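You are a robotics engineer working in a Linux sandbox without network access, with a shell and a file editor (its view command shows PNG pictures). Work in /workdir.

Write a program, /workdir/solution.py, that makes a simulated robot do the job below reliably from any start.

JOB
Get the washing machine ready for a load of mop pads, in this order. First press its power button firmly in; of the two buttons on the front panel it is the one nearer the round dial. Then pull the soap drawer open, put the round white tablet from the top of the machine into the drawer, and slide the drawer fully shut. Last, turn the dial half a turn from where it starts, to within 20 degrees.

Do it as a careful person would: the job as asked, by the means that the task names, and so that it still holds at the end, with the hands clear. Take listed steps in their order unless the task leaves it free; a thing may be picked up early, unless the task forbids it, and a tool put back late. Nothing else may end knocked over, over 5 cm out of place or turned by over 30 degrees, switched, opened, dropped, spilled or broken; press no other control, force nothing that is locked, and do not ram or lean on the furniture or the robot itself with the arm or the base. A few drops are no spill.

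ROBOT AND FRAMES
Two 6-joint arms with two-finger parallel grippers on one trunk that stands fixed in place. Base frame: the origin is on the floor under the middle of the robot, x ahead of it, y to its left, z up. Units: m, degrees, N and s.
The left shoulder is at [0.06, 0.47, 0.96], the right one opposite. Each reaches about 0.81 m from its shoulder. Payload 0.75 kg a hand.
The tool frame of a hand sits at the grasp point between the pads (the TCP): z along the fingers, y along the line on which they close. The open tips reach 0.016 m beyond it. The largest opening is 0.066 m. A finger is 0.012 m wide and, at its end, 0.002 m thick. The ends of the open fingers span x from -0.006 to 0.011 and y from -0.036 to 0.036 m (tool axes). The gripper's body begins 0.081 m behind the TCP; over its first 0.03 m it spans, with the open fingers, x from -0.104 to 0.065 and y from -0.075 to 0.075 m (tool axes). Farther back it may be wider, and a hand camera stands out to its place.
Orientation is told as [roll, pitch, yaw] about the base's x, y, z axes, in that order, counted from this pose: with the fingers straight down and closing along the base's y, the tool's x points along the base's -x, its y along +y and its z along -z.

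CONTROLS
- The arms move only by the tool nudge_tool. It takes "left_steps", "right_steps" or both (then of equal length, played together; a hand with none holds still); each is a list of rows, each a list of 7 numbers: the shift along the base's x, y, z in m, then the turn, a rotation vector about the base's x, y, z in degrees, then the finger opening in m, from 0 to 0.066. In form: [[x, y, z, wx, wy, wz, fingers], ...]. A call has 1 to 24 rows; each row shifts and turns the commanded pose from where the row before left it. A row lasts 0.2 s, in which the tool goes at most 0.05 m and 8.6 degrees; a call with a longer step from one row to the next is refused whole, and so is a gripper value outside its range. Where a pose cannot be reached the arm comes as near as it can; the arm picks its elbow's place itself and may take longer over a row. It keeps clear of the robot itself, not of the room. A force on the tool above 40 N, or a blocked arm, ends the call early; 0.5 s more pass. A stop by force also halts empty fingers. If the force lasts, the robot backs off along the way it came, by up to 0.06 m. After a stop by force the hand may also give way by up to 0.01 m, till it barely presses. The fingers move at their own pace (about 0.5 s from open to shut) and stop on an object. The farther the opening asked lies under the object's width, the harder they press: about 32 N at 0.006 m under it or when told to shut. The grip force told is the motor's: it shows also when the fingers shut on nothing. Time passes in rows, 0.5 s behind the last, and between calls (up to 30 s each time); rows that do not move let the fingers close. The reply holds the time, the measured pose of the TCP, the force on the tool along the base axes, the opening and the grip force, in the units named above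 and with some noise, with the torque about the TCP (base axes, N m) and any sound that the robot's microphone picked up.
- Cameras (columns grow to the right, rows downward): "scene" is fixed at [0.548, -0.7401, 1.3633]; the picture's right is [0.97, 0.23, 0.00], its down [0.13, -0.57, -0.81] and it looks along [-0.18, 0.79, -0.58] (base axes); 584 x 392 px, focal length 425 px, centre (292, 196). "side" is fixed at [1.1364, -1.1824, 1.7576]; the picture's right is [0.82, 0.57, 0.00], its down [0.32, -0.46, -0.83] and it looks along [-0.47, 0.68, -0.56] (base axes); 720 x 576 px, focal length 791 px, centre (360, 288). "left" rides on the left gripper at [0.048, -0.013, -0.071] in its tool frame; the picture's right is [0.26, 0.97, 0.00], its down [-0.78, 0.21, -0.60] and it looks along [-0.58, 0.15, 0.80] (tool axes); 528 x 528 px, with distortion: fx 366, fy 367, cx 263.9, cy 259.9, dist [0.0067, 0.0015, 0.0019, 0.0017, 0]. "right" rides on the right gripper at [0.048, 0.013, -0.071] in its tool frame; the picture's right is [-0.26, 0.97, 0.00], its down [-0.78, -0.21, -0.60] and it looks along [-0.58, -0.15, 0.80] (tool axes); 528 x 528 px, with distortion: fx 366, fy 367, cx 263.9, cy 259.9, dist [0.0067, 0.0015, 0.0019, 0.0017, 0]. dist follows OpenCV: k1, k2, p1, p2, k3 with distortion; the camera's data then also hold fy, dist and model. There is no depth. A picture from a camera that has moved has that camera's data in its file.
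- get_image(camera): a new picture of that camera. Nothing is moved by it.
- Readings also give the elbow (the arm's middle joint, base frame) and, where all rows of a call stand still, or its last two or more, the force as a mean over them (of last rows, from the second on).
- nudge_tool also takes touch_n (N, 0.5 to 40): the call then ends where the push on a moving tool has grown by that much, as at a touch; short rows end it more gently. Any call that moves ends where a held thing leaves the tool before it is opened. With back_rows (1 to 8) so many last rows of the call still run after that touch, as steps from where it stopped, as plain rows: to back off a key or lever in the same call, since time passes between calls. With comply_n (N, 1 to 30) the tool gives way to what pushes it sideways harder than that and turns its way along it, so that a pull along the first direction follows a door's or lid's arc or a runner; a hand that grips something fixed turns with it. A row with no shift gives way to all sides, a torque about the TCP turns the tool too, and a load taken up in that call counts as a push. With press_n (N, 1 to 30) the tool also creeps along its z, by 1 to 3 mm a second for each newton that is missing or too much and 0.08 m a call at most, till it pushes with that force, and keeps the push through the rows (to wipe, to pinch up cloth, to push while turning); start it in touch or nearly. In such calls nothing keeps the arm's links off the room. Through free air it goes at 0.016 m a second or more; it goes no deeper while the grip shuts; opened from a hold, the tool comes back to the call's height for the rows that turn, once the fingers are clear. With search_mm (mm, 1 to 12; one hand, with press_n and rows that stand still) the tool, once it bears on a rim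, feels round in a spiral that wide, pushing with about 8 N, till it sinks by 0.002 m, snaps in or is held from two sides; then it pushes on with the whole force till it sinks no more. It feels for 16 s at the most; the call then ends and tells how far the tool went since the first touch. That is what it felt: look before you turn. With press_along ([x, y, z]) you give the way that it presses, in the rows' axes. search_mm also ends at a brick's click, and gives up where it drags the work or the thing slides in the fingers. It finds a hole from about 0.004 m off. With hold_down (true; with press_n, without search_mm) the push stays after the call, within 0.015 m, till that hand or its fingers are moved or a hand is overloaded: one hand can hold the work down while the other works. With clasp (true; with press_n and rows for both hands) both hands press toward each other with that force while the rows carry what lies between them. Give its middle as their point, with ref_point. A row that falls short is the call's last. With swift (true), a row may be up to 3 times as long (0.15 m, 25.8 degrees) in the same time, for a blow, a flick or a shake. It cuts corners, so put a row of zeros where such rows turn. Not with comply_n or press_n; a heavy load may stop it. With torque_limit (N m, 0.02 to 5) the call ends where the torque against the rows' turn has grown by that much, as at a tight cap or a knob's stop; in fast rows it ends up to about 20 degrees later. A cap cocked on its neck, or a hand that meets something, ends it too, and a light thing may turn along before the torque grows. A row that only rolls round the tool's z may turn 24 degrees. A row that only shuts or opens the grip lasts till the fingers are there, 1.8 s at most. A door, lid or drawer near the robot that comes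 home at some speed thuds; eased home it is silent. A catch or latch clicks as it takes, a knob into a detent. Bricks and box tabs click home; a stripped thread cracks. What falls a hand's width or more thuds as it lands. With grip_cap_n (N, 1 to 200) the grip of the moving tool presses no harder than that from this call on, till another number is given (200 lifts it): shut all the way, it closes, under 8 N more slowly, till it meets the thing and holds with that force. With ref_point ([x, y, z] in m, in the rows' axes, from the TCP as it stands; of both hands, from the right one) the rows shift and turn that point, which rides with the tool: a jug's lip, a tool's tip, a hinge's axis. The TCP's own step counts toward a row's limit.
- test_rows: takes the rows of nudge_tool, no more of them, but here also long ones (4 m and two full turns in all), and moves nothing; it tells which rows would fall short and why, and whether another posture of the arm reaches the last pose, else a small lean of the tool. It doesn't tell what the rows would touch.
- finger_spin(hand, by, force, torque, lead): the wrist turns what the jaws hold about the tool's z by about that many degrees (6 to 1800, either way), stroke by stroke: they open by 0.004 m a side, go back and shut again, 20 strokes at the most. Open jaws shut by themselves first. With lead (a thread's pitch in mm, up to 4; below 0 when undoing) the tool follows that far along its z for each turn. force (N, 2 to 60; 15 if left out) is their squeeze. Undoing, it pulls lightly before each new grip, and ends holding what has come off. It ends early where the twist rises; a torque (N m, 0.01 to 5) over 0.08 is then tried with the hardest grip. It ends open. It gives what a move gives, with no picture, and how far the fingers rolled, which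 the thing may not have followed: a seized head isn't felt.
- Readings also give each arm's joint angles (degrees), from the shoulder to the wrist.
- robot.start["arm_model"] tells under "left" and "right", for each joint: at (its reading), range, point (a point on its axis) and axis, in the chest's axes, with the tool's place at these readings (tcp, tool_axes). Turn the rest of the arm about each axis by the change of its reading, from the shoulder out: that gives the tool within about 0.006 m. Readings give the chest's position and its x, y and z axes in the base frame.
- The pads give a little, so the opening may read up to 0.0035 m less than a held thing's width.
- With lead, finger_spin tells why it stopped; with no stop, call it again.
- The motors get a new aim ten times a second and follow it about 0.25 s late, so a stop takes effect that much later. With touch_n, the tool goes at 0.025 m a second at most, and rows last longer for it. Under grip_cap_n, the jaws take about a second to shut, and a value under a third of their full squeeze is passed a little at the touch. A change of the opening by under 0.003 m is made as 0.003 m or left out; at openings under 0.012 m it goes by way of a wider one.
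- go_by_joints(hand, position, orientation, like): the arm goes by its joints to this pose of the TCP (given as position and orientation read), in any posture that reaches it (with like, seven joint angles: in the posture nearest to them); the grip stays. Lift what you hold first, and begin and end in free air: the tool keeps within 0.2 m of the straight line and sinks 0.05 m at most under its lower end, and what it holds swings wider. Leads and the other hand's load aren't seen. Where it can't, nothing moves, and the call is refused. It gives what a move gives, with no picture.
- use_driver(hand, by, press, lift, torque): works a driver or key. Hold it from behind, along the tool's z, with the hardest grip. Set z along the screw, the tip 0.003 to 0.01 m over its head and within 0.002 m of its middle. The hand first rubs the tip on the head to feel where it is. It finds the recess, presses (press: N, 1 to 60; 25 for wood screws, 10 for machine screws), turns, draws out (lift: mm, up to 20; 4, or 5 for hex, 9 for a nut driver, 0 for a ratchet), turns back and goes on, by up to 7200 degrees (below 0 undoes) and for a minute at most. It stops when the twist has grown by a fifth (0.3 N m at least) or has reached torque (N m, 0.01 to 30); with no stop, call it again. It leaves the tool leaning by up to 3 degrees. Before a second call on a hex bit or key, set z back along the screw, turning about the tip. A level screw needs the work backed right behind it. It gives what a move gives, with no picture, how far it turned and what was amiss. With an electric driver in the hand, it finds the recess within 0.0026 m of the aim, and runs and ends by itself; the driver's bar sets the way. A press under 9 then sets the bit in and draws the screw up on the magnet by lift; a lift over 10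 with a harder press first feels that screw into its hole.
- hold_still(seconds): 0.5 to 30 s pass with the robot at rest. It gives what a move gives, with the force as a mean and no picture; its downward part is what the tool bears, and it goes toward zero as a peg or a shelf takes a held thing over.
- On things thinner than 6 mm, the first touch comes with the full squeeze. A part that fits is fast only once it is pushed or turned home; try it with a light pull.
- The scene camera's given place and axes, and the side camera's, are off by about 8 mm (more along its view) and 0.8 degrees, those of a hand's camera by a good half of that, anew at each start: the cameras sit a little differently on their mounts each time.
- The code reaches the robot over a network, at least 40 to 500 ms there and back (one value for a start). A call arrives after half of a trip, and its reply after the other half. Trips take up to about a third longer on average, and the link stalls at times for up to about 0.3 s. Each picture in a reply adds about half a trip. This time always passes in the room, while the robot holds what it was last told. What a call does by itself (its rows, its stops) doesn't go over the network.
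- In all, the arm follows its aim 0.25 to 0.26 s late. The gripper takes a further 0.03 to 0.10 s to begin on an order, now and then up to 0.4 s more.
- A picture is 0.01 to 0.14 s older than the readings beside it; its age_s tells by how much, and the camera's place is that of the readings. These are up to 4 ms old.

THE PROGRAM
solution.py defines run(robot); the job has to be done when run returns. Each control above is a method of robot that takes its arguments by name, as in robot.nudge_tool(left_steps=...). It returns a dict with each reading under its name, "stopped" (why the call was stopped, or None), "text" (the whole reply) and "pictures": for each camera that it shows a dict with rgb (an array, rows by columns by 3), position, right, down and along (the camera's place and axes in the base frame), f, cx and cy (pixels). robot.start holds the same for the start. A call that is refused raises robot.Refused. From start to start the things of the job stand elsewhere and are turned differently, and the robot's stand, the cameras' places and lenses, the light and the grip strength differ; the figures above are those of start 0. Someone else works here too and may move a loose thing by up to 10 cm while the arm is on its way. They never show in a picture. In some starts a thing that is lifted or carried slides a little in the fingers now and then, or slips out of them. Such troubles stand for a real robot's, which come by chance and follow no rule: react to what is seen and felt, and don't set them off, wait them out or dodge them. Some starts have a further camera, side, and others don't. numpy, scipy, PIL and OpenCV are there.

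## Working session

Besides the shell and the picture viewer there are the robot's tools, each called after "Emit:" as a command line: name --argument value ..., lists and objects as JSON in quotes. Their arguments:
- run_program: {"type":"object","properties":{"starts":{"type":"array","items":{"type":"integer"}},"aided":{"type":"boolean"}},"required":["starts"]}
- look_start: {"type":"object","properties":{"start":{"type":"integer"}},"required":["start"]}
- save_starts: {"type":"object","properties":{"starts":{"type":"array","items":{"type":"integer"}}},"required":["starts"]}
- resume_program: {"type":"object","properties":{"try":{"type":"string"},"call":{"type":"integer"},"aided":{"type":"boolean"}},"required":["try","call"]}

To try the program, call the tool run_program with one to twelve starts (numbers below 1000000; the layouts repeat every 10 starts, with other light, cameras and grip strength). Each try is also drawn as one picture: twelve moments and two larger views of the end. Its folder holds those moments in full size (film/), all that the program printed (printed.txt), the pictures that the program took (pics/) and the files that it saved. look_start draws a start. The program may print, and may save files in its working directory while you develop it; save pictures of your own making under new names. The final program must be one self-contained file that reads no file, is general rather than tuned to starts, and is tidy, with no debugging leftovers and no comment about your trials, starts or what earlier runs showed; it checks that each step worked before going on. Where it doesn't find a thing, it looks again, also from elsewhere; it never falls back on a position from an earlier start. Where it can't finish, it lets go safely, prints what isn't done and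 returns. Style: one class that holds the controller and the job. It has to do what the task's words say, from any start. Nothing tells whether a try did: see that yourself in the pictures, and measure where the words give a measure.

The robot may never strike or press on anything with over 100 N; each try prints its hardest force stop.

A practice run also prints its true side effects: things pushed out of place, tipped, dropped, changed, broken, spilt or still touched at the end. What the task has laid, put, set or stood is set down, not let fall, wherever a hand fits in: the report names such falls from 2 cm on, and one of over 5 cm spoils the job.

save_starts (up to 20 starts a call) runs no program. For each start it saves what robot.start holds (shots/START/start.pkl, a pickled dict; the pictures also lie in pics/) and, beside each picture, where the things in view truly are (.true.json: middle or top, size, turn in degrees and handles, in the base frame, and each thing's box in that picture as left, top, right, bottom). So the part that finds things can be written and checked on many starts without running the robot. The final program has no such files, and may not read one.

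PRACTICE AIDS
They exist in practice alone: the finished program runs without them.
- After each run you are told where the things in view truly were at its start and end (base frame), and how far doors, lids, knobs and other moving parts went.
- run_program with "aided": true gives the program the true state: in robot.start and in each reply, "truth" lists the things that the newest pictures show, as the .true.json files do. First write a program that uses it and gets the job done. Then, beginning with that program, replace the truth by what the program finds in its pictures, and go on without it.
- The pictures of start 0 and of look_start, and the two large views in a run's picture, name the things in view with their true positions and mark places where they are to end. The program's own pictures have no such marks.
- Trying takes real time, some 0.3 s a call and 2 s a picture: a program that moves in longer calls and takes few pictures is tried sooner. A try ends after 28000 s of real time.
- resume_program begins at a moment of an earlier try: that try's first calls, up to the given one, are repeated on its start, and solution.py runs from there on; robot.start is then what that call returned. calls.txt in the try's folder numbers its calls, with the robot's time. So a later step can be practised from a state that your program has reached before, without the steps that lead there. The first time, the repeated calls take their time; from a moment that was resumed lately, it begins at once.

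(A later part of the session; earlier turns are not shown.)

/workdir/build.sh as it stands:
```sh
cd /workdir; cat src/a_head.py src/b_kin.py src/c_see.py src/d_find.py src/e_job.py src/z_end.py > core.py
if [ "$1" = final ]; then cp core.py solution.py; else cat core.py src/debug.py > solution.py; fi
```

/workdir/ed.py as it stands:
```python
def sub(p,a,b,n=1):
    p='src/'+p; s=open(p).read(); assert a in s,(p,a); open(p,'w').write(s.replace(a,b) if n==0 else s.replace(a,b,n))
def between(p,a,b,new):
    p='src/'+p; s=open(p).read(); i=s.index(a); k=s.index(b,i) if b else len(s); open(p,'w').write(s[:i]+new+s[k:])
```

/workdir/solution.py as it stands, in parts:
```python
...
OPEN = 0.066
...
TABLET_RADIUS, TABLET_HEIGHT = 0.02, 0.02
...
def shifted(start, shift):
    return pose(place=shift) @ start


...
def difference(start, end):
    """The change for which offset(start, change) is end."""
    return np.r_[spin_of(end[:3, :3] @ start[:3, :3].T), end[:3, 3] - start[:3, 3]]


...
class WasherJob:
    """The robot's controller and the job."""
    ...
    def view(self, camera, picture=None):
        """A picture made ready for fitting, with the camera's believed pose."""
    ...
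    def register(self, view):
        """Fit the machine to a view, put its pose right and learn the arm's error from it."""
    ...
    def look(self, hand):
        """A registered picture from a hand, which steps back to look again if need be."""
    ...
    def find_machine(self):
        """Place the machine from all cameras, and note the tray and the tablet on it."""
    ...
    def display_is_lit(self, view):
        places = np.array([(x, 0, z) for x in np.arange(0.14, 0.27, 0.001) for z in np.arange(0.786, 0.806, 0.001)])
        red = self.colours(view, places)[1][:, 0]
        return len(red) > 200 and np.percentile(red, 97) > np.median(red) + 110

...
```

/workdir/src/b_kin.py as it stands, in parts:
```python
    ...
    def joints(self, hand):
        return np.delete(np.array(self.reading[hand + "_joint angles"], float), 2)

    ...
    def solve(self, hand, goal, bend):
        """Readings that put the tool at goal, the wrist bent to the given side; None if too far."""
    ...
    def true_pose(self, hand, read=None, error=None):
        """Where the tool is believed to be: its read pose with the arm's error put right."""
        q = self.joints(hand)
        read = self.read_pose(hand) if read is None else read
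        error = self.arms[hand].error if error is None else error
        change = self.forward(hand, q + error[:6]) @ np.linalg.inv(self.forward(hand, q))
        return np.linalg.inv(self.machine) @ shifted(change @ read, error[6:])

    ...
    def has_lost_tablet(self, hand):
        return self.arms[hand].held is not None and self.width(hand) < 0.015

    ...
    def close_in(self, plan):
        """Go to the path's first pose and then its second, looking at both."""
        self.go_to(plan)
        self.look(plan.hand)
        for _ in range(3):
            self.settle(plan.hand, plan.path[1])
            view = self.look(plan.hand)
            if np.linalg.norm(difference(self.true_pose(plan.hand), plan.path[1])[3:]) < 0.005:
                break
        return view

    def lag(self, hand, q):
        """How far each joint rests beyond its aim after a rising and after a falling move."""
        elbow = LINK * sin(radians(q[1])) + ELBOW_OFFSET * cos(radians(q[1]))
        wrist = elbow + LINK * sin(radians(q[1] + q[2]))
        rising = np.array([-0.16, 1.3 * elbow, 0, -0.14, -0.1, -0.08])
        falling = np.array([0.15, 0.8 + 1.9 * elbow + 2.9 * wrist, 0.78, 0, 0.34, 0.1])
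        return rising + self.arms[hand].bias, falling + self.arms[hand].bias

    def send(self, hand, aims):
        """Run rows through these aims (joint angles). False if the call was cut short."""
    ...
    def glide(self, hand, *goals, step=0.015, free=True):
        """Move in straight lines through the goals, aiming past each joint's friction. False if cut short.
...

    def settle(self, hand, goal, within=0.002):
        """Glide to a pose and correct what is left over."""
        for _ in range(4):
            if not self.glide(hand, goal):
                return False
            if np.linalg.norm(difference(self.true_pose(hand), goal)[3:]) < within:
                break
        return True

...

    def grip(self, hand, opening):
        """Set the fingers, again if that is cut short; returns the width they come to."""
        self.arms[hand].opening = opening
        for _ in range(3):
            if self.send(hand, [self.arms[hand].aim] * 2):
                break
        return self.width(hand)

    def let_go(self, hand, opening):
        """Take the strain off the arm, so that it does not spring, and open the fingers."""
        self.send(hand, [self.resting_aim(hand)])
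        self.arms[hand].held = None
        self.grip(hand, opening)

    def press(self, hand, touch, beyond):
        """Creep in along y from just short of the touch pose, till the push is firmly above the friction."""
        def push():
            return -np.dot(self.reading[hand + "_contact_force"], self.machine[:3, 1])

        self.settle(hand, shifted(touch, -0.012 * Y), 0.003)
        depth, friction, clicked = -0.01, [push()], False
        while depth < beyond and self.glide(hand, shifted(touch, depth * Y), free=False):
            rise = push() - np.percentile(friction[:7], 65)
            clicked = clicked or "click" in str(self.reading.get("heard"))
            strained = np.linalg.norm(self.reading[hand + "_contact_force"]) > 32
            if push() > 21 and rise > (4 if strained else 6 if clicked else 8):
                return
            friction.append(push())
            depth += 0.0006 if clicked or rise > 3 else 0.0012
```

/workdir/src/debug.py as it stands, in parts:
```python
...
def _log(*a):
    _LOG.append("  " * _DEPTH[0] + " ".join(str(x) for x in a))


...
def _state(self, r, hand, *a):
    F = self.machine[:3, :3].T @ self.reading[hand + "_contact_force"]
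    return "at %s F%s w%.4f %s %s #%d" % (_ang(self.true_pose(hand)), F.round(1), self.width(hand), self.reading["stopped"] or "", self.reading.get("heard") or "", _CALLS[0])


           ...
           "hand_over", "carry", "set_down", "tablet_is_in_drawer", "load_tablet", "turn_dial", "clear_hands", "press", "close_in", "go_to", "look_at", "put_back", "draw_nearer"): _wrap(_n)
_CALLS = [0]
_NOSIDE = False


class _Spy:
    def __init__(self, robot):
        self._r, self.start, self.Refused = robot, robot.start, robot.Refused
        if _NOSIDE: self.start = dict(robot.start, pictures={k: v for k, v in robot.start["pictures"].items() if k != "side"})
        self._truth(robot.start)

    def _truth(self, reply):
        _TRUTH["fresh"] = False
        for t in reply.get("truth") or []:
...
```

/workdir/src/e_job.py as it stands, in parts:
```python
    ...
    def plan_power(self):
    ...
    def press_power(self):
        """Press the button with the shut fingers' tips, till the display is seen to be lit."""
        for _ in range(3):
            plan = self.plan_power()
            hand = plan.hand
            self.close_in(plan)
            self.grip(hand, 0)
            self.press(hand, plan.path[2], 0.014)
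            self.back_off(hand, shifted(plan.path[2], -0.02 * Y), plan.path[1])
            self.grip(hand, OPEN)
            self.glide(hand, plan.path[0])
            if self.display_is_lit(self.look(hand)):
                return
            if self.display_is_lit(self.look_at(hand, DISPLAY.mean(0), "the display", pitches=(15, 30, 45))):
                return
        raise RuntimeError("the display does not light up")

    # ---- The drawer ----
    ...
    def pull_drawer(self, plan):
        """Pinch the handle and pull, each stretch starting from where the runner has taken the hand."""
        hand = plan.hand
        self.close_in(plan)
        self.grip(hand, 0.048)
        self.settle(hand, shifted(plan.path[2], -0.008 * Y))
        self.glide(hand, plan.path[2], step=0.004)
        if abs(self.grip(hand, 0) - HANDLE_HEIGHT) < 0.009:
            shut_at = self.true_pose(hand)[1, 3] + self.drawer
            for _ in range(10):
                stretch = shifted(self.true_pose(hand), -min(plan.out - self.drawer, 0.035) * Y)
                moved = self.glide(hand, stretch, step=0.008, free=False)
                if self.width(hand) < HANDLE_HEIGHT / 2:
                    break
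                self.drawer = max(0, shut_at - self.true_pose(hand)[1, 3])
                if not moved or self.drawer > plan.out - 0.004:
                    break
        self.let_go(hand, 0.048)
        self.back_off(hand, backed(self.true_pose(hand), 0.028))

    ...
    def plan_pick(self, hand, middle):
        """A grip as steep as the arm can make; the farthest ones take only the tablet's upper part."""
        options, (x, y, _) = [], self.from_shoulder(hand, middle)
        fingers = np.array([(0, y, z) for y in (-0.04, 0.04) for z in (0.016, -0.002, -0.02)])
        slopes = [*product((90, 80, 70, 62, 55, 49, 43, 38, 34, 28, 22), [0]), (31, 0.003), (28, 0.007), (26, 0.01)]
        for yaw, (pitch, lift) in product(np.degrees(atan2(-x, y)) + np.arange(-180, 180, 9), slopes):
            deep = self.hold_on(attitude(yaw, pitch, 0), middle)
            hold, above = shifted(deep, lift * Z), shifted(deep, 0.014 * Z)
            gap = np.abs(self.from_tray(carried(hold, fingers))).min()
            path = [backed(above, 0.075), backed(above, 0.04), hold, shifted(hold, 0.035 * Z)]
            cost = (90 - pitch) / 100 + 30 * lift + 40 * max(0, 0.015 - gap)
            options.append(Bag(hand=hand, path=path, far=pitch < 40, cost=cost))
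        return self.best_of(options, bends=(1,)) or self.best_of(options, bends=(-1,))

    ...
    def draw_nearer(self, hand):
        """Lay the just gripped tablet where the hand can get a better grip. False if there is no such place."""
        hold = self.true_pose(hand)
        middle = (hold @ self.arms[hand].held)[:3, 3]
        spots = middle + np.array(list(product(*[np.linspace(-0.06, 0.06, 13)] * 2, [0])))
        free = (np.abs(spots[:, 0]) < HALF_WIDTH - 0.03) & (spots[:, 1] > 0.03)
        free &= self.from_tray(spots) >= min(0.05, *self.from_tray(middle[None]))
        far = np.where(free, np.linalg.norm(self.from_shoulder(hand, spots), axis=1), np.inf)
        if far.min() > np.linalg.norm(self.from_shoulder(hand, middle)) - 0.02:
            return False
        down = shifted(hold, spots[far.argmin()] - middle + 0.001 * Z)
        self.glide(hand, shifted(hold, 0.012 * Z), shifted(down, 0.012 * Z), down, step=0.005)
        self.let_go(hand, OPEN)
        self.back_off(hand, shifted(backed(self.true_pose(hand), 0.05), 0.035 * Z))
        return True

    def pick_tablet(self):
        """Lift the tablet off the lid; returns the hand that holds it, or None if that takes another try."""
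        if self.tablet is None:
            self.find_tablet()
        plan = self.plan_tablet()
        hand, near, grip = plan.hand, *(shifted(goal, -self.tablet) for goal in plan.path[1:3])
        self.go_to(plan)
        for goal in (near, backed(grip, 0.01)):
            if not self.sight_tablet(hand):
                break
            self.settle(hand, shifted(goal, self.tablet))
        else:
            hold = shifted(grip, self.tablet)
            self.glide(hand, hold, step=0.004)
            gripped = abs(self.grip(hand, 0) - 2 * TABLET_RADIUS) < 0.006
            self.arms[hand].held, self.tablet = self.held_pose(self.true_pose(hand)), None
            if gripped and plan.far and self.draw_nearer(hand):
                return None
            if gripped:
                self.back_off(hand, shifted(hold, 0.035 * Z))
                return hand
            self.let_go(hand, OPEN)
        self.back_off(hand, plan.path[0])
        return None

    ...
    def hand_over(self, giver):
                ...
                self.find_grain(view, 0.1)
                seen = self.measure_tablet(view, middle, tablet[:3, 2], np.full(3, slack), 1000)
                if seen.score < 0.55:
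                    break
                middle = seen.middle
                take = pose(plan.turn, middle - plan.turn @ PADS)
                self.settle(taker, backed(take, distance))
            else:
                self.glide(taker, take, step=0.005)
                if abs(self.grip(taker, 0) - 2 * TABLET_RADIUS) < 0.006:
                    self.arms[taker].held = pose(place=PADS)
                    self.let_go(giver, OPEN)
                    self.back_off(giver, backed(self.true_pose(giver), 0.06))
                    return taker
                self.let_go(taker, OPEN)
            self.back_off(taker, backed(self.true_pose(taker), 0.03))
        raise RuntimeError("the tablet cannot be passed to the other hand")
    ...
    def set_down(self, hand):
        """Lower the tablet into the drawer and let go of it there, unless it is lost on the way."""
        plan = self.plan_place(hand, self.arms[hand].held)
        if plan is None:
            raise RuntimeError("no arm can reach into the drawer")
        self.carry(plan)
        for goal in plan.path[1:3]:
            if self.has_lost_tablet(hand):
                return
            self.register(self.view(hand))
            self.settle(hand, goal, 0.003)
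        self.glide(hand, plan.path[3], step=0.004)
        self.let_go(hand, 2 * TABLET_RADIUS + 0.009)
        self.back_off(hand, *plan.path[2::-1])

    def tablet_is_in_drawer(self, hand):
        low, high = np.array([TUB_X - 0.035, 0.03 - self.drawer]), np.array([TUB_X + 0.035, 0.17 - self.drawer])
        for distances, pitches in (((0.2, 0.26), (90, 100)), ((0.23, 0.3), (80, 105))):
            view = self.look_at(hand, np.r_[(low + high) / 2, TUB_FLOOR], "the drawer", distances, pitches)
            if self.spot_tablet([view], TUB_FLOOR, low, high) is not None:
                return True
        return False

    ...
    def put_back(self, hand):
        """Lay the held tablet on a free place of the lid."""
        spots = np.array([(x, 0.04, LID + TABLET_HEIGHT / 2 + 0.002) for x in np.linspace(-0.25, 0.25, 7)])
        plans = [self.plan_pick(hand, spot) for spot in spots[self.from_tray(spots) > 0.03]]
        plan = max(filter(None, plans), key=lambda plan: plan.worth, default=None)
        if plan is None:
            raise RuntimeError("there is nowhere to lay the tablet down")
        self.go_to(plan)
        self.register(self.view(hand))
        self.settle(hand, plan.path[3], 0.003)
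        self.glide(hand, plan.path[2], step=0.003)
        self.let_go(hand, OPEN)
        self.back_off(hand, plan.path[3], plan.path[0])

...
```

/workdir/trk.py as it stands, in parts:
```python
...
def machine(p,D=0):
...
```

```bash
cd /workdir && sed -n 48,150p runs/023_start52/log.txt | grep -v "register\|go_by" | cut -c1-150; grep -c "display_is_lit" runs/0{14,15,22,23}_*/log.txt | grep -v ":1$"; for f in runs/0{14,15,22,23}_*/log.txt; do n=$(awk '/^open_drawer/{exit} /click/{c++} END{print c+0}' $f); [ $n != 1 ] && echo $f $n; done
```

```text
  display_is_lit(view6) -> False 
  look_at(right, [0.204 0.    0.797], the display) t=50
    go_to(plan(right b1 ease1.00 worth0.78 [[ 203.7 -155.4  792.5] y-0 p15 r0] q[  -2.   54.   91.  119.   53. -149.])) t=50
  = view7 
  display_is_lit(view7) -> False 
  plan_power() -> plan(right b1 ease1.00 worth0.68 [[152.5 -19.1 767.4] y-10 p20 r0] q[  16.   63.   70.  141.   29. -151.]) 
  close_in(plan(right b1 ease1.00 worth0.68 [[152.5 -19.1 767.4] y-10 p20 r0] q[  16.   63.   70.  141.   29. -151.])) t=55
    go_to(plan(right b1 ease1.00 worth0.68 [[152.5 -19.1 767.4] y-10 p20 r0] q[  16.   63.   70.  141.   29. -151.])) t=55
    glide(right, [[144.3 -65.4 784.5] y-10 p20 r0]) -> True at [[144.6 -66.1 782.6] y-10 p20 r0] F[ -6.4 -13.2   7.3] w0.0660   #38
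  = view9 
  grip(right, 0) -> 0.0000 at [[144.7 -65.4 782.2] y-10 p20 r0] F[-3.4 -7.6  5.8] w0.0000   #40
  press(right, [[152.5 -19.1 767.4] y-10 p20 r0], 0.0140) t=61
    glide(right, [[152.5 -31.1 767.4] y-10 p20 r0]) -> True at [[153.5 -31.5 766.9] y-10 p20 r-0] F[ -7.8 -15.7   8.4] w0.0000   #41
    glide(right, [[152.5 -29.1 767.4] y-10 p20 r0]) -> True at [[152.7 -30.1 766.7] y-10 p20 r-0] F[ -6.7 -14.2   8.6] w0.0000   #42
    glide(right, [[152.5 -27.9 767.4] y-10 p20 r0]) -> True at [[152.9 -29.3 766.3] y-10 p20 r-0] F[ -7.7 -15.3   8.5] w0.0000   #43
    glide(right, [[152.5 -26.7 767.4] y-10 p20 r0]) -> True at [[153.7 -26.5 767.6] y-10 p20 r-0] F[ -8.  -17.7   9. ] w0.0000   #44
    glide(right, [[152.5 -25.5 767.4] y-10 p20 r0]) -> True at [[151.9 -25.3 767.1] y-10 p20 r-0] F[ -7.1 -15.7   8. ] w0.0000   #45
    glide(right, [[152.5 -24.3 767.4] y-10 p20 r0]) -> True at [[151.9 -24.1 766.9] y-10 p20 r-0] F[ -8.5 -16.9   9.9] w0.0000   #46
    glide(right, [[152.5 -23.1 767.4] y-10 p20 r0]) -> True at [[152.4 -23.  768. ] y-10 p20 r-0] F[ -7.8 -15.9   8. ] w0.0000   #47
    glide(right, [[152.5 -21.9 767.4] y-10 p20 r0]) -> True at [[153.  -21.9 767.4] y-10 p20 r-0] F[ -8.4 -16.2   8.5] w0.0000   #48
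    glide(right, [[152.5 -20.7 767.4] y-10 p20 r0]) -> True at [[152.6 -20.7 767.3] y-10 p20 r-0] F[ -6.7 -16.1   8.8] w0.0000   #49
    glide(right, [[152.5 -19.5 767.4] y-10 p20 r0]) -> True at [[153.  -19.2 767. ] y-10 p20 r-0] F[ -6.2 -12.3   8.4] w0.0000   #50
    glide(right, [[152.5 -18.3 767.4] y-10 p20 r0]) -> True at [[151.  -18.5 765.9] y-10 p20 r-0] F[ -5.8 -14.1   7.7] w0.0000   #51
    glide(right, [[152.5 -17.1 767.4] y-10 p20 r0]) -> True at [[152.  -16.6 766.8] y-10 p20 r-0] F[ -7.3 -17.    8.8] w0.0000   #52
    glide(right, [[152.5 -15.9 767.4] y-10 p20 r0]) -> True at [[152.7 -15.4 766.8] y-10 p20 r-0] F[-10.3 -22.3  10.2] w0.0000   #53
    glide(right, [[152.5 -15.3 767.4] y-10 p20 r0]) -> True at [[152.8 -15.4 766.8] y-10 p20 r-0] F[ -4.1 -12.6   7.9] w0.0000   #54
    glide(right, [[152.5 -14.1 767.4] y-10 p20 r0]) -> True at [[152.9 -14.9 766.6] y-10 p20 r-0] F[-13.5 -28.9  14.3] w0.0000   #55
  glide(right, [[152.5 -39.1 767.4] y-10 p20 r0]) -> True at [[151.6 -38.3 765.5] y-10 p20 r0] F[  8.4  17.  -13.4] w0.0000   #56
  glide(right, [[144.3 -65.4 784.5] y-10 p20 r0]) -> True at [[145.3 -65.7 782.4] y-10 p20 r-0] F[  8.5  15.7 -12.3] w0.0000   #57
  grip(right, 0.0660) -> 0.0660 at [[145.  -66.2 782.3] y-10 p20 r-0] F[  7.   13.9 -12.1] w0.0660   #58
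  glide(right, [[ 134.6 -120.9  825. ] y-10 p20 r0]) -> True at [[ 136.1 -119.3  826.5] y-10 p20 r0] F[  6.8  12.7 -10. ] w0.0660   #59
  display_is_lit(view10) -> False 
  look_at(right, [0.204 0.    0.797], the display) t=82
    go_to(plan(right b1 ease1.00 worth0.78 [[ 203.7 -155.4  792.5] y-0 p15 r0] q[  -2.   54.   91.  119.   55. -149.])) t=82
  = view11 
  display_is_lit(view11) -> False 
  plan_power() -> plan(right b1 ease1.00 worth0.68 [[152.5 -19.1 767.4] y-10 p20 r0] q[  16.   63.   70.  141.   29. -151.]) 
  close_in(plan(right b1 ease1.00 worth0.68 [[152.5 -19.1 767.4] y-10 p20 r0] q[  16.   63.   70.  141.   29. -151.])) t=84
    go_to(plan(right b1 ease1.00 worth0.68 [[152.5 -19.1 767.4] y-10 p20 r0] q[  16.   63.   70.  141.   29. -151.])) t=84
    glide(right, [[144.3 -65.4 784.5] y-10 p20 r0]) -> True at [[144.2 -65.7 784.4] y-10 p21 r-0] F[ -7.9 -14.    7.2] w0.0660   #65
  = view13 
  grip(right, 0) -> 0.0000 at [[144.8 -65.2 782.7] y-10 p20 r0] F[ -4.8 -11.    7.5] w0.0000   #67
  press(right, [[152.5 -19.1 767.4] y-10 p20 r0], 0.0140) t=90
    glide(right, [[152.5 -31.1 767.4] y-10 p20 r0]) -> True at [[151.4 -31.7 765.7] y-10 p20 r-0] F[ -7.8 -15.8   9. ] w0.0000   #68
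    glide(right, [[152.5 -29.1 767.4] y-10 p20 r0]) -> True at [[153.1 -28.7 766. ] y-10 p20 r-0] F[ -7.9 -16.9   8.6] w0.0000   #69
    glide(right, [[152.5 -27.9 767.4] y-10 p20 r0]) -> True at [[153.9 -27.8 767.3] y-10 p20 r-0] F[ -6.7 -16.    8.6] w0.0000   #70
    glide(right, [[152.5 -26.7 767.4] y-10 p20 r0]) -> True at [[152.  -25.8 768.4] y-10 p20 r-0] F[ -6.4 -14.6   7.2] w0.0000   #71
    glide(right, [[152.5 -25.5 767.4] y-10 p20 r0]) -> True at [[153.1 -24.3 768. ] y-10 p20 r-0] F[ -8.6 -15.9   8.9] w0.0000   #72
    glide(right, [[152.5 -24.3 767.4] y-10 p20 r0]) -> True at [[153.1 -24.1 768. ] y-10 p20 r-0] F[ -6.  -13.6   8.7] w0.0000   #73
    glide(right, [[152.5 -23.1 767.4] y-10 p20 r0]) -> True at [[153.6 -22.7 767.3] y-10 p20 r0] F[ -8.3 -16.6   8.6] w0.0000   #74
    glide(right, [[152.5 -21.9 767.4] y-10 p20 r0]) -> True at [[152.3 -21.  767.7] y-10 p20 r0] F[ -8.2 -16.8   9. ] w0.0000   #75
    glide(right, [[152.5 -20.7 767.4] y-10 p20 r0]) -> True at [[153.2 -19.7 767.9] y-10 p20 r-0] F[ -8.3 -16.9   8.4] w0.0000   #76
    glide(right, [[152.5 -19.5 767.4] y-10 p20 r0]) -> True at [[153.7 -18.7 767.6] y-10 p20 r0] F[ -8.1 -17.2   9. ] w0.0000   #77
    glide(right, [[152.5 -18.3 767.4] y-10 p20 r0]) -> True at [[152.3 -17.7 767.1] y-10 p20 r-0] F[ -4.7 -12.4   7.5] w0.0000   #78
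    glide(right, [[152.5 -17.1 767.4] y-10 p20 r0]) -> True at [[152.8 -16.1 766.7] y-10 p20 r-0] F[ -7.9 -18.6   9.6] w0.0000  click #79
    glide(right, [[152.5 -16.5 767.4] y-10 p20 r0]) -> True at [[152.7 -16.  766.7] y-10 p20 r0] F[ -7.6 -16.2  10.3] w0.0000   #80
    glide(right, [[152.5 -15.9 767.4] y-10 p20 r0]) -> True at [[153.2 -15.7 766.2] y-10 p20 r-0] F[ -7.9 -16.9   8.3] w0.0000   #81
    glide(right, [[152.5 -15.3 767.4] y-10 p20 r0]) -> True at [[153.2 -15.6 766.3] y-10 p20 r-0] F[ -7.2 -17.2   8.2] w0.0000   #82
    glide(right, [[152.5 -14.7 767.4] y-10 p20 r0]) -> True at [[153.4 -15.2 766.2] y-10 p20 r0] F[-10.7 -21.2  11.1] w0.0000   #83
    glide(right, [[152.5 -14.1 767.4] y-10 p20 r0]) -> True at [[153.5 -15.3 766.1] y-10 p20 r0] F[ -9.  -18.1   9.2] w0.0000   #84
    glide(right, [[152.5 -13.5 767.4] y-10 p20 r0]) -> True at [[153.7 -14.9 765.8] y-10 p20 r0] F[-12.1 -29.8  14.2] w0.0000   #85
  glide(right, [[152.5 -39.1 767.4] y-10 p20 r0]) -> True at [[153.6 -38.4 766.4] y-10 p20 r0] F[  8.1  16.6 -12.3] w0.0000   #86
  glide(right, [[144.3 -65.4 784.5] y-10 p20 r0]) -> True at [[144.3 -65.3 784.1] y-10 p20 r0] F[  7.7  15.  -12.4] w0.0000   #87
  grip(right, 0.0660) -> 0.0660 at [[145.  -66.4 784.2] y-10 p20 r0] F[  7.8  14.1 -11.4] w0.0660   #88
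  glide(right, [[ 134.6 -120.9  825. ] y-10 p20 r0]) -> True at [[ 136.3 -122.   825.7] y-10 p20 r0] F[  7.5  12.7 -10.4] w0.0660   #89
  display_is_lit(view14) -> True 
open_drawer() t=114
  plan_pull() -> plan(right b1 ease1.00 worth0.80 [[-147.7  -24.4  754.8] y14 p8 r90] q[ 42.  63.  88. 159.  56. -80.]) 
  pull_drawer(plan(right b1 ease1.00 worth0.80 [[-147.7  -24.4  754.8] y14 p8 r90] q[ 42.  63.  88. 159.  56. -80.])) t=114
    close_in(plan(right b1 ease1.00 worth0.80 [[-147.7  -24.4  754.8] y14 p8 r90] q[ 42.  63.  88. 159.  56. -80.])) t=114
      go_to(plan(right b1 ease1.00 worth0.80 [[-147.7  -24.4  754.8] y14 p8 r90] q[ 42.  63.  88. 159.  56. -80.])) t=114
      glide(right, [[-136.9  -67.6  761.1] y14 p8 r90]) -> True at [[-138.8  -66.9  762. ] y14 p8 r90] F[ -1.2 -11.6   8.3] w0.0660   #94
      glide(right, [[-136.9  -67.6  761.1] y14 p8 r90]) -> True at [[-135.8  -66.4  762. ] y14 p8 r90] F[-2.1 -9.1  9.3] w0.0660   #95
    = view16 
    grip(right, 0.0480) -> 0.0479 at [[-136.5  -67.2  761.7] y14 p8 r90] F[-1.9 -9.1  9.5] w0.0479   #97
    glide(right, [[-147.7  -32.4  754.8] y14 p8 r90]) -> True at [[-147.8  -33.   753. ] y14 p8 r90] F[  0.5 -12.7   9.1] w0.0479   #98
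    glide(right, [[-147.7  -24.4  754.8] y14 p8 r90]) -> True at [[-146.8  -24.1  754.6] y14 p8 r90] F[ -0.7 -14.1  10.2] w0.0479   #99
    grip(right, 0) -> 0.0248 at [[-147.4  -23.5  756.4] y14 p8 r90] F[  2.2 -14.4   9.7] w0.0248   #100
    glide(right, [[-147.4  -58.5  756.4] y14 p8 r90]) -> True at [[-147.3  -59.2  756.6] y14 p8 r91] F[  1.1  14.  -16.2] w0.0248   #101
    glide(right, [[-147.3  -94.2  756.6] y14 p8 r91]) -> True at [[-146.8  -92.   756.9] y14 p8 r91] F[  0.4  12.7 -15.3] w0.0248   #102
    glide(right, [[-146.8 -127.   756.9] y14 p8 r91]) -> True at [[-146.6 -126.2  757.3] y14 p8 r91] F[ -0.8  11.  -17.5] w0.0244   #103
    glide(right, [[-146.6 -161.2  757.3] y14 p8 r91]) -> True at [[-146.1 -159.   757.3] y15 p7 r91] F[ -0.7   9.8 -18.5] w0.0244   #104
    glide(right, [[-146.1 -194.   757.3] y15 p7 r91]) -> True at [[-145.9 -192.4  757.7] y15 p7 r91] F[ -2.3   8.8 -17.3] w0.0244   #105
    glide(right, [[-145.9 -213.5  757.7] y15 p7 r91]) -> True at [[-145.7 -210.7  757.8] y15 p7 r91] F[-1.1  9.1  0.6] w0.0244   #106
    grip(right, 0.0480) -> 0.0485 at [[-145.9 -209.7  758.3] y15 p7 r91] F[-1.4 -6.4  2. ] w0.0485   #108
    glide(right, [[-138.7 -236.5  761.7] y15 p7 r91]) -> True at [[-137.6 -234.9  761.6] y15 p7 r91] F[-0.1  5.9 -8.7] w0.0485   #109
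  check_drawer(right) t=140
runs/023_start52/log.txt:5
runs/023_start53/log.txt:3
runs/023_start55/log.txt:3
runs/023_start52/log.txt 3
runs/023_start53/log.txt 3
runs/023_start55/log.txt 3
```

```bash
cd /workdir && for s in 53 55; do echo == $s; awk '/^open_drawer/{exit} {print}' runs/023_start$s/log.txt | grep "press(\|glide\|display_is" | sed 's/glide(right, //; s/ y-*[0-9]* p[0-9]* r-*[0-9]*//g; s/w0.0000//' | cut -c1-130; done; grep -h -c click runs/022_*/log.txt
```

```text
== 53
    [[155.  -69.1 775.7]]) -> True at [[155.4 -69.1 777.5]] F[ -7.4 -11.7   9.2] w0.0661   #7
  press(right, [[155.  -20.2 765.3]], 0.0140) t=28
    [[155.  -32.2 765.3]]) -> True at [[155.5 -32.4 765.7]] F[ -7.1 -12.5   8.9]    #10
    [[155.  -30.2 765.3]]) -> True at [[155.3 -30.2 765.9]] F[ -7.2 -14.2   9.8]    #11
    [[155.  -29.  765.3]]) -> True at [[154.4 -28.6 766.1]] F[ -7.  -12.7  10.5]    #12
    [[155.  -27.8 765.3]]) -> True at [[154.5 -28.  765.5]] F[ -8.4 -13.    9.5]    #13
    [[155.  -26.6 765.3]]) -> True at [[155.8 -26.4 764.9]] F[ -8.1 -13.7  10.1]    #14
    [[155.  -25.4 765.3]]) -> True at [[156.4 -26.  764.4]] F[  5.5   6.8 -12.6]    #15
    [[155.  -24.2 765.3]]) -> True at [[156.7 -25.6 765.1]] F[-2.8 -2.3 -5.2]    #16
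    [[155.  -23.  765.3]]) -> True at [[154.6 -23.4 765.2]] F[ -8.2 -13.5  10.3]    #17
    [[155.  -21.8 765.3]]) -> True at [[155.1 -21.6 766. ]] F[ -7.4 -14.1   9. ]    #18
    [[155.  -20.6 765.3]]) -> True at [[153.9 -21.2 765.1]] F[ -8.5 -13.5  10.4]    #19
    [[155.  -19.4 765.3]]) -> True at [[153.8 -19.4 764.5]] F[ -7.8 -13.8  10. ]    #20
    [[155.  -18.2 765.3]]) -> True at [[154.6 -17.9 766. ]] F[ -9.3 -12.7   9.9]    #21
    [[155.  -17.  765.3]]) -> True at [[155.5 -17.  765.3]] F[ -9.2 -15.2  10.4]   click #22
    [[155.  -16.4 765.3]]) -> True at [[155.1 -17.2 762.6]] F[3.7 2.1 1.7]    #23
    [[155.  -15.8 765.3]]) -> True at [[154.2 -17.1 762.7]] F[-2.3 -4.  -7.5]    #24
    [[155.  -15.2 765.3]]) -> True at [[154.3 -16.6 763.6]] F[-2.7 -6.4 -6.2]   click #25
    [[155.  -14.6 765.3]]) -> True at [[154.8 -15.6 765. ]] F[-3.7 -8.5 -5.5]    #26
    [[155.  -14.  765.3]]) -> True at [[155.  -15.4 765. ]] F[-11.8 -20.9  13. ]    #27
    [[155.  -13.4 765.3]]) -> True at [[155.2 -15.3 765. ]] F[-14.4 -26.2  16.3]    #28
  [[155.  -40.2 765.3]]) -> True at [[154.6 -40.4 762.1]] F[  8.8  13.1 -14.8]    #29
  [[155.  -69.1 775.7]]) -> True at [[154.2 -69.8 773.8]] F[  8.2  11.9 -13.1]    #30
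  [[ 155.  -127.8  808.2]]) -> True at [[ 155.4 -127.7  809. ]] F[  6.8   9.7 -12.8] w0.0661   #32
  display_is_lit(view6) -> False 
  display_is_lit(view7) -> False 
    [[155.  -69.1 775.7]]) -> True at [[155.2 -69.5 777.8]] F[ -7.3 -12.3   9.5] w0.0661   #40
    [[155.  -69.1 775.7]]) -> True at [[156.1 -68.4 775.8]] F[-7.5 -9.9 10. ] w0.0661   #41
  press(right, [[155.  -20.2 765.3]], 0.0140) t=76
    [[155.  -32.2 765.3]]) -> True at [[153.8 -33.3 765. ]] F[ -8.1 -12.3  10.1]    #44
    [[155.  -30.2 765.3]]) -> True at [[154.3 -30.1 764.7]] F[ -7.1 -12.5   9.6]    #45
    [[155.  -29.  765.3]]) -> True at [[155.  -29.1 765.5]] F[ -7.6 -12.   10. ]    #46
    [[155.  -27.8 765.3]]) -> True at [[155.4 -27.4 764.2]] F[ -8.6 -10.5   9.3]    #47
    [[155.  -26.6 765.3]]) -> True at [[156.8 -27.4 763.4]] F[  7.5   9.3 -12.8]    #48
    [[155.  -25.4 765.3]]) -> True at [[154.  -24.8 764.5]] F[-0.1 -1.8 -8.1]    #49
    [[155.  -24.2 765.3]]) -> True at [[154.5 -23.9 766.2]] F[-1.  -4.1 -6.2]    #50
    [[155.  -23.  765.3]]) -> True at [[155.3 -22.7 764. ]] F[ -8.8 -12.7   9.4]    #51
    [[155.  -21.8 765.3]]) -> True at [[155.2 -22.2 764.7]] F[-2.8 -3.4 -4.9]    #52
    [[155.  -20.6 765.3]]) -> True at [[155.  -20.9 765.9]] F[ 3.1  2.4 -6.7]    #53
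    [[155.  -19.4 765.3]]) -> True at [[155.9 -19.4 764.4]] F[ -8.7 -14.7  10.1]    #54
    [[155.  -18.2 765.3]]) -> True at [[155.2 -18.4 764.7]] F[ 3.8  3.8 -8.4]    #55
    [[155.  -17.  765.3]]) -> True at [[155.1 -16.9 765.4]] F[-2.5 -6.4 -4.9]    #56
    [[155.  -15.8 765.3]]) -> True at [[155.9 -16.3 766.3]] F[-4.6 -7.6 -3.7]   click #57
    [[155.  -15.2 765.3]]) -> True at [[156.6 -15.8 763.4]] F[ -7.4 -15.8  10.3]    #58
    [[155.  -14.6 765.3]]) -> True at [[156.6 -15.5 763.5]] F[ 2.8 -2.3 -8.8]    #59
    [[155.  -14.  765.3]]) -> True at [[156.6 -15.5 763.5]] F[-3.  -7.8 -5.4]    #60
    [[155.  -13.4 765.3]]) -> True at [[156.6 -15.4 763.6]] F[ 1.8 -4.2 -7.2]    #61
    [[155.  -12.8 765.3]]) -> True at [[156.6 -15.3 763.5]] F[ -3.4 -13.4  -2.8]    #62
    [[155.  -12.2 765.3]]) -> True at [[156.9 -15.2 763.4]] F[ -7.4 -20.6  -0.4]    #63
    [[155.  -11.6 765.3]]) -> True at [[157.  -15.  763.3]] F[-12.4 -30.1  14.8]    #64
  [[155.  -40.2 765.3]]) -> True at [[154.4 -41.3 761.5]] F[  8.7  13.7 -14.8]    #65
  [[155.  -69.1 775.7]]) -> True at [[153.7 -68.  773.2]] F[  6.9  12.5 -13.4]    #66
  [[ 155.  -127.8  808.2]]) -> True at [[ 155.4 -126.4  808.3]] F[  7.5  10.4 -13.8] w0.0658   #68
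  display_is_lit(view10) -> True 
== 55
    [[144.3 -65.4 784.5]]) -> True at [[144.4 -66.9 783.5]] F[ -7.4 -14.4   7.5] w0.0660   #6
  press(right, [[152.5 -19.1 767.4]], 0.0140) t=24
    [[152.5 -31.1 767.4]]) -> True at [[152.1 -31.5 766.2]] F[ -8.2 -17.1   8.6]    #9
    [[152.5 -29.1 767.4]]) -> True at [[153.1 -29.  768. ]] F[ -8.9 -17.    9.3]    #10
    [[152.5 -27.9 767.4]]) -> True at [[152.4 -27.8 766.2]] F[ -7.7 -15.   10.4]    #11
    [[152.5 -26.7 767.4]]) -> True at [[153.  -25.8 768.6]] F[ -8.4 -17.4   9.1]    #12
    [[152.5 -25.5 767.4]]) -> True at [[152.4 -25.4 767.4]] F[ -7.9 -17.6  10. ]    #13
    [[152.5 -24.3 767.4]]) -> True at [[152.3 -23.  766.4]] F[ -8.6 -17.7   9. ]    #14
    [[152.5 -23.1 767.4]]) -> True at [[151.7 -21.5 768. ]] F[ 0.2 -0.6 -7.1]    #15
    [[152.5 -21.9 767.4]]) -> True at [[153.6 -19.3 771.2]] F[-3.5 -7.4 -4.2]    #16
    [[152.5 -20.7 767.4]]) -> True at [[152.5 -20.4 765.5]] F[ -5.  -11.    7.6]    #17
    [[152.5 -19.5 767.4]]) -> True at [[153.9 -17.3 769.5]] F[ -4.5 -10.8  -3.1]   click #18
    [[152.5 -18.9 767.4]]) -> True at [[154.6 -16.8 770.6]] F[  8.1  14.8 -10.3]    #19
    [[152.5 -18.3 767.4]]) -> True at [[154.9 -18.2 767.8]] F[1.9 5.2 3.9]    #20
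    [[152.5 -17.7 767.4]]) -> True at [[151.8 -18.6 764.4]] F[ -7.  -14.6   8.3]    #21
    [[152.5 -17.1 767.4]]) -> True at [[152.4 -17.4 764.8]] F[ -8.5 -20.3   8.2]   click #22
    [[152.5 -16.5 767.4]]) -> True at [[152.8 -15.8 767.1]] F[-1.1 -9.1 -4.7]    #23
    [[152.5 -15.9 767.4]]) -> True at [[152.8 -15.7 767.1]] F[ 1.2 -0.1 -5.9]    #24
    [[152.5 -15.3 767.4]]) -> True at [[152.8 -15.9 767.1]] F[ 5.2  7.6 -9. ]    #25
    [[152.5 -14.7 767.4]]) -> True at [[152.9 -15.9 766.8]] F[ -8.6 -18.3  11.8]    #26
    [[152.5 -14.1 767.4]]) -> True at [[153.1 -15.5 766.7]] F[-12.6 -33.   14.1]    #27
  [[152.5 -39.1 767.4]]) -> True at [[152.5 -37.8 766.2]] F[  9.2  18.  -12.6]    #28
  [[144.3 -65.4 784.5]]) -> True at [[144.4 -64.2 785.3]] F[  7.9  14.7 -11.9]    #29
  [[ 134.6 -120.9  825. ]]) -> True at [[ 134.7 -119.7  826.3]] F[  6.2  12.9 -10.3] w0.0659   #31
  display_is_lit(view6) -> False 
  display_is_lit(view7) -> False 
    [[144.3 -65.4 784.5]]) -> True at [[143.4 -67.8 783.3]] F[ -7.7 -15.3   8.3] w0.0659   #41
    [[144.3 -65.4 784.5]]) -> True at [[144.1 -64.7 783.4]] F[ -6.6 -13.4   7.2] w0.0659   #42
  press(right, [[152.5 -19.1 767.4]], 0.0140) t=68
    [[152.5 -31.1 767.4]]) -> True at [[151.7 -31.9 766.9]] F[ -7.5 -17.8   8.5]    #45
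    [[152.5 -29.1 767.4]]) -> True at [[152.9 -28.4 767.8]] F[ -8.4 -18.4   9.2]    #46
    [[152.5 -27.9 767.4]]) -> True at [[153.6 -27.3 767.6]] F[ -8.5 -17.    7.6]    #47
    [[152.5 -26.7 767.4]]) -> True at [[152.2 -25.2 767.3]] F[ -7.3 -17.6   9.5]    #48
    [[152.5 -25.5 767.4]]) -> True at [[152.3 -24.9 767.5]] F[ -3.9 -10.7   6.9]    #49
    [[152.5 -24.3 767.4]]) -> True at [[153.2 -22.4 766.9]] F[ -8.7 -17.2   9.5]    #50
    [[152.5 -23.1 767.4]]) -> True at [[153.2 -22.4 766.4]] F[  6.7  12.2 -12. ]    #51
    [[152.5 -21.9 767.4]]) -> True at [[152.3 -22.2 766.4]] F[ 1.6  2.1 -8.3]    #52
    [[152.5 -20.7 767.4]]) -> True at [[152.2 -22.  766.3]] F[ -9.1 -17.2   8.8]    #53
    [[152.5 -19.5 767.4]]) -> True at [[153.3 -19.1 766.2]] F[ -7.2 -17.7  10.4]    #54
    [[152.5 -18.3 767.4]]) -> True at [[153.3 -18.7 766. ]] F[ -9.  -18.3   9. ]    #55
    [[152.5 -17.1 767.4]]) -> True at [[154.1 -16.2 767.6]] F[ -8.4 -18.2   8.8]   click #56
    [[152.5 -16.5 767.4]]) -> True at [[154.1 -16.  767.6]] F[ 2.3 -0.4  2. ]    #57
    [[152.5 -15.9 767.4]]) -> True at [[153.8 -16.2 766.9]] F[ -4.  -11.2   5.1]    #58
    [[152.5 -15.3 767.4]]) -> True at [[153.7 -15.9 767. ]] F[ -8.7 -20.4   7.1]    #59
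    [[152.5 -14.7 767.4]]) -> True at [[153.8 -15.6 766.8]] F[ -8.  -21.1  10.8]    #60
    [[152.5 -14.1 767.4]]) -> True at [[153.8 -15.5 766.8]] F[-13.1 -32.4  14.4]    #61
  [[152.5 -39.1 767.4]]) -> True at [[152.9 -36.8 768. ]] F[  8.4  18.3 -12.5]    #62
  [[144.3 -65.4 784.5]]) -> True at [[146.  -65.5 785.5]] F[  9.   14.5 -10.8]    #63
  [[ 134.6 -120.9  825. ]]) -> True at [[ 135.1 -121.2  825. ]] F[  7.7  13.1 -10.4] w0.0656   #65
  display_is_lit(view10) -> True 
3
3
3
3
6
```

```bash
cd /workdir && sed -n 50,58p runs/023_start52/calls.txt | cut -c1-300; python - <<'EOF'
import cv2,numpy as np,glob
ims=[cv2.imread('runs/023_start52/ov_%03d.jpg'%k) for k in (6,7,9,10,11,14)]
ims=[cv2.resize(i,(440,440)) for i in ims]
cv2.imwrite('/tmp/m.png',np.vstack([np.hstack(ims[k:k+3]) for k in (0,3)]))
EOF
```

```text
50 71.3 s nudge_tool
51 72.2 s nudge_tool
52 73.2 s nudge_tool
53 74.2 s nudge_tool
54 75.2 s nudge_tool
55 76.1 s nudge_tool
56 77.5 s nudge_tool
57 79.1 s nudge_tool
58 80.5 s nudge_tool
```

View /tmp/m.png

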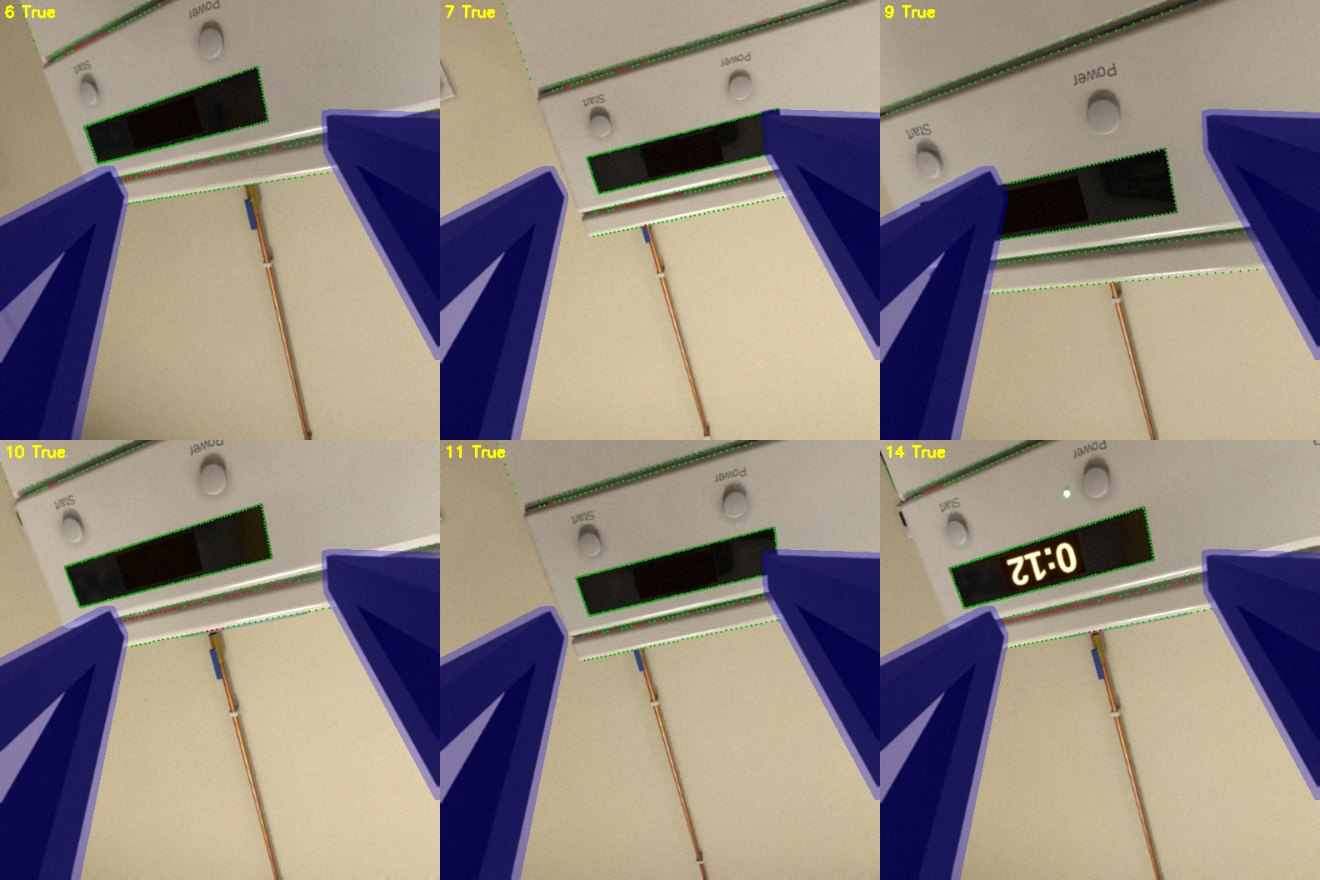

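```bash
cd /workdir && export OMP_NUM_THREADS=1 && python - <<'EOF'
from ed import *
between('b_kin.py','    def settle(self, hand, goal','    def grip(self, hand, opening)','''    def distance(self, hand, goal):
        return np.linalg.norm(difference(self.true_pose(hand), goal)[3:])

    def reach(self, hand, goal, step=0.015):
        """Glide to a pose, going on after stops on force while that gains ground: friction alone can cause them."""
        left = [np.inf, np.inf]
        while not self.glide(hand, goal, step=step):
            left.append(self.distance(hand, goal))
            if "force" not in str(self.reading["stopped"]) or left[-1] > left[-3] - 0.003:
                return False
        return True

    def settle(self, hand, goal, within=0.002):
        """Reach a pose and correct what is left over."""
        for _ in range(4):
            if not self.reach(hand, goal) or self.distance(hand, goal) < within:
                return

    def back_off(self, hand, *goals):
        for goal in goals:
            self.reach(hand, goal, 0.01)

''')
sub('b_kin.py','if np.linalg.norm(difference(self.true_pose(plan.hand), plan.path[1])[3:]) < 0.005:','if self.distance(plan.hand, plan.path[1]) < 0.005:')
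between('b_kin.py','    def press(self, hand, touch, beyond):',None,'''    def press(self, hand, touch, beyond):
        """Creep in along y from just short of the touch pose, till the push is firmly above the friction.

        No joint is ever aimed back on the way, which would let a button go and press it anew.
        """
        self.settle(hand, shifted(touch, -0.012 * Y), 0.003)
        near, at = (self.solve(hand, shifted(touch, y * Y), np.sign(self.joints(hand)[4])) for y in (-0.01, 0))
        if near is None or at is None:
            return
        aim, slope = at - np.where(at > near, *self.lag(hand, at)), (at - near) / 0.01
        depth, pushes, clicked = -0.009, [], False
        while depth < beyond and self.send(hand, [aim + depth * slope]):
            force = self.reading[hand + "_contact_force"]
            pushes.append(-np.dot(force, self.machine[:3, 1]))
            rise = pushes[-1] - np.percentile(pushes[:6], 65)
            clicked = clicked or "click" in str(self.reading.get("heard"))
            if pushes[-1] > 21 and rise > (4 if np.linalg.norm(force) > 32 else 6 if clicked else 8):
                return
            depth += 0.0006 if clicked or rise > 3 else 0.0012

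''')
sub('e_job.py','''till the display is seen to be lit."""
        for _ in range(3):''','''till the display is seen to be lit."""
        for _ in range(5):''')
sub('e_job.py','self.glide(hand, plan.path[2], step=0.004)','self.reach(hand, plan.path[2], 0.004)',0)
sub('e_job.py','self.glide(hand, hold, step=0.004)','self.reach(hand, hold, 0.004)')
sub('e_job.py','self.glide(taker, take, step=0.005)','self.reach(taker, take, 0.005)')
sub('e_job.py','self.glide(hand, plan.path[2], step=0.003)','self.reach(hand, plan.path[2], 0.003)')
sub('e_job.py','34, 28, 22), [0])','34, 28), [0])')
sub('e_job.py','''        self.glide(hand, shifted(hold, 0.012 * Z), shifted(down, 0.012 * Z), down, step=0.005)
''','''        if not all(self.reach(hand, goal, 0.005) for goal in (*(shifted(at, 0.012 * Z) for at in (hold, down)), down)):
            return False
''')
between('e_job.py','        for goal in plan.path[1:3]:\n            if self.has_lost','    def tablet_is_in_drawer','''        for _ in range(3):
            for goal in plan.path[1:3]:
                if self.has_lost_tablet(hand):
                    return
                self.register(self.view(hand))
                self.settle(hand, goal, 0.003)
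            self.reach(hand, plan.path[3], 0.004)
            if self.distance(hand, plan.path[3]) < 0.012:
                self.let_go(hand, 2 * TABLET_RADIUS + 0.009)
            self.back_off(hand, *plan.path[2::-1])
            if self.arms[hand].held is None:
                return
        raise RuntimeError("the tablet does not go down into the drawer")

''')
s=open('src/debug.py').read()
if '_in_press' not in s:
    s=s.replace('_CALLS = [0]\n','''_CALLS = [0]
_in_press, _press, _send = [False], WasherJob.press, WasherJob.send
def _press2(self, *a):
    _in_press[0] = True
    try: return _press(self, *a)
    finally: _in_press[0] = False
def _send2(self, hand, aims):
    r = _send(self, hand, aims)
    if _in_press[0] and len(aims) == 1: _log("creep", r, _state(self, r, hand))
    return r
WasherJob.press, WasherJob.send = _press2, _send2
''')
    open('src/debug.py','w').write(s)
EOF
grep -n "settle(" src/*.py | grep -v "^src/debug\|def settle" | grep "if \|= \|return"
cat > src/t_press.py <<'EOF'


def _run(self):
    self.find_machine()
    for k in range(3):
        plan = self.plan_power(); hand = plan.hand
        self.close_in(plan); self.grip(hand, 0)
        self.press(hand, plan.path[2], 0.014)
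        self.back_off(hand, shifted(plan.path[2], -0.02 * Y), plan.path[1])
        self.grip(hand, OPEN); self.glide(hand, plan.path[0])
        print("lit", self.display_is_lit(self.look(hand)))
WasherJob.run = _run
EOF
sh build.sh; cat src/t_press.py >> solution.py; python -c "import solution"
```

```text
(no output)
```

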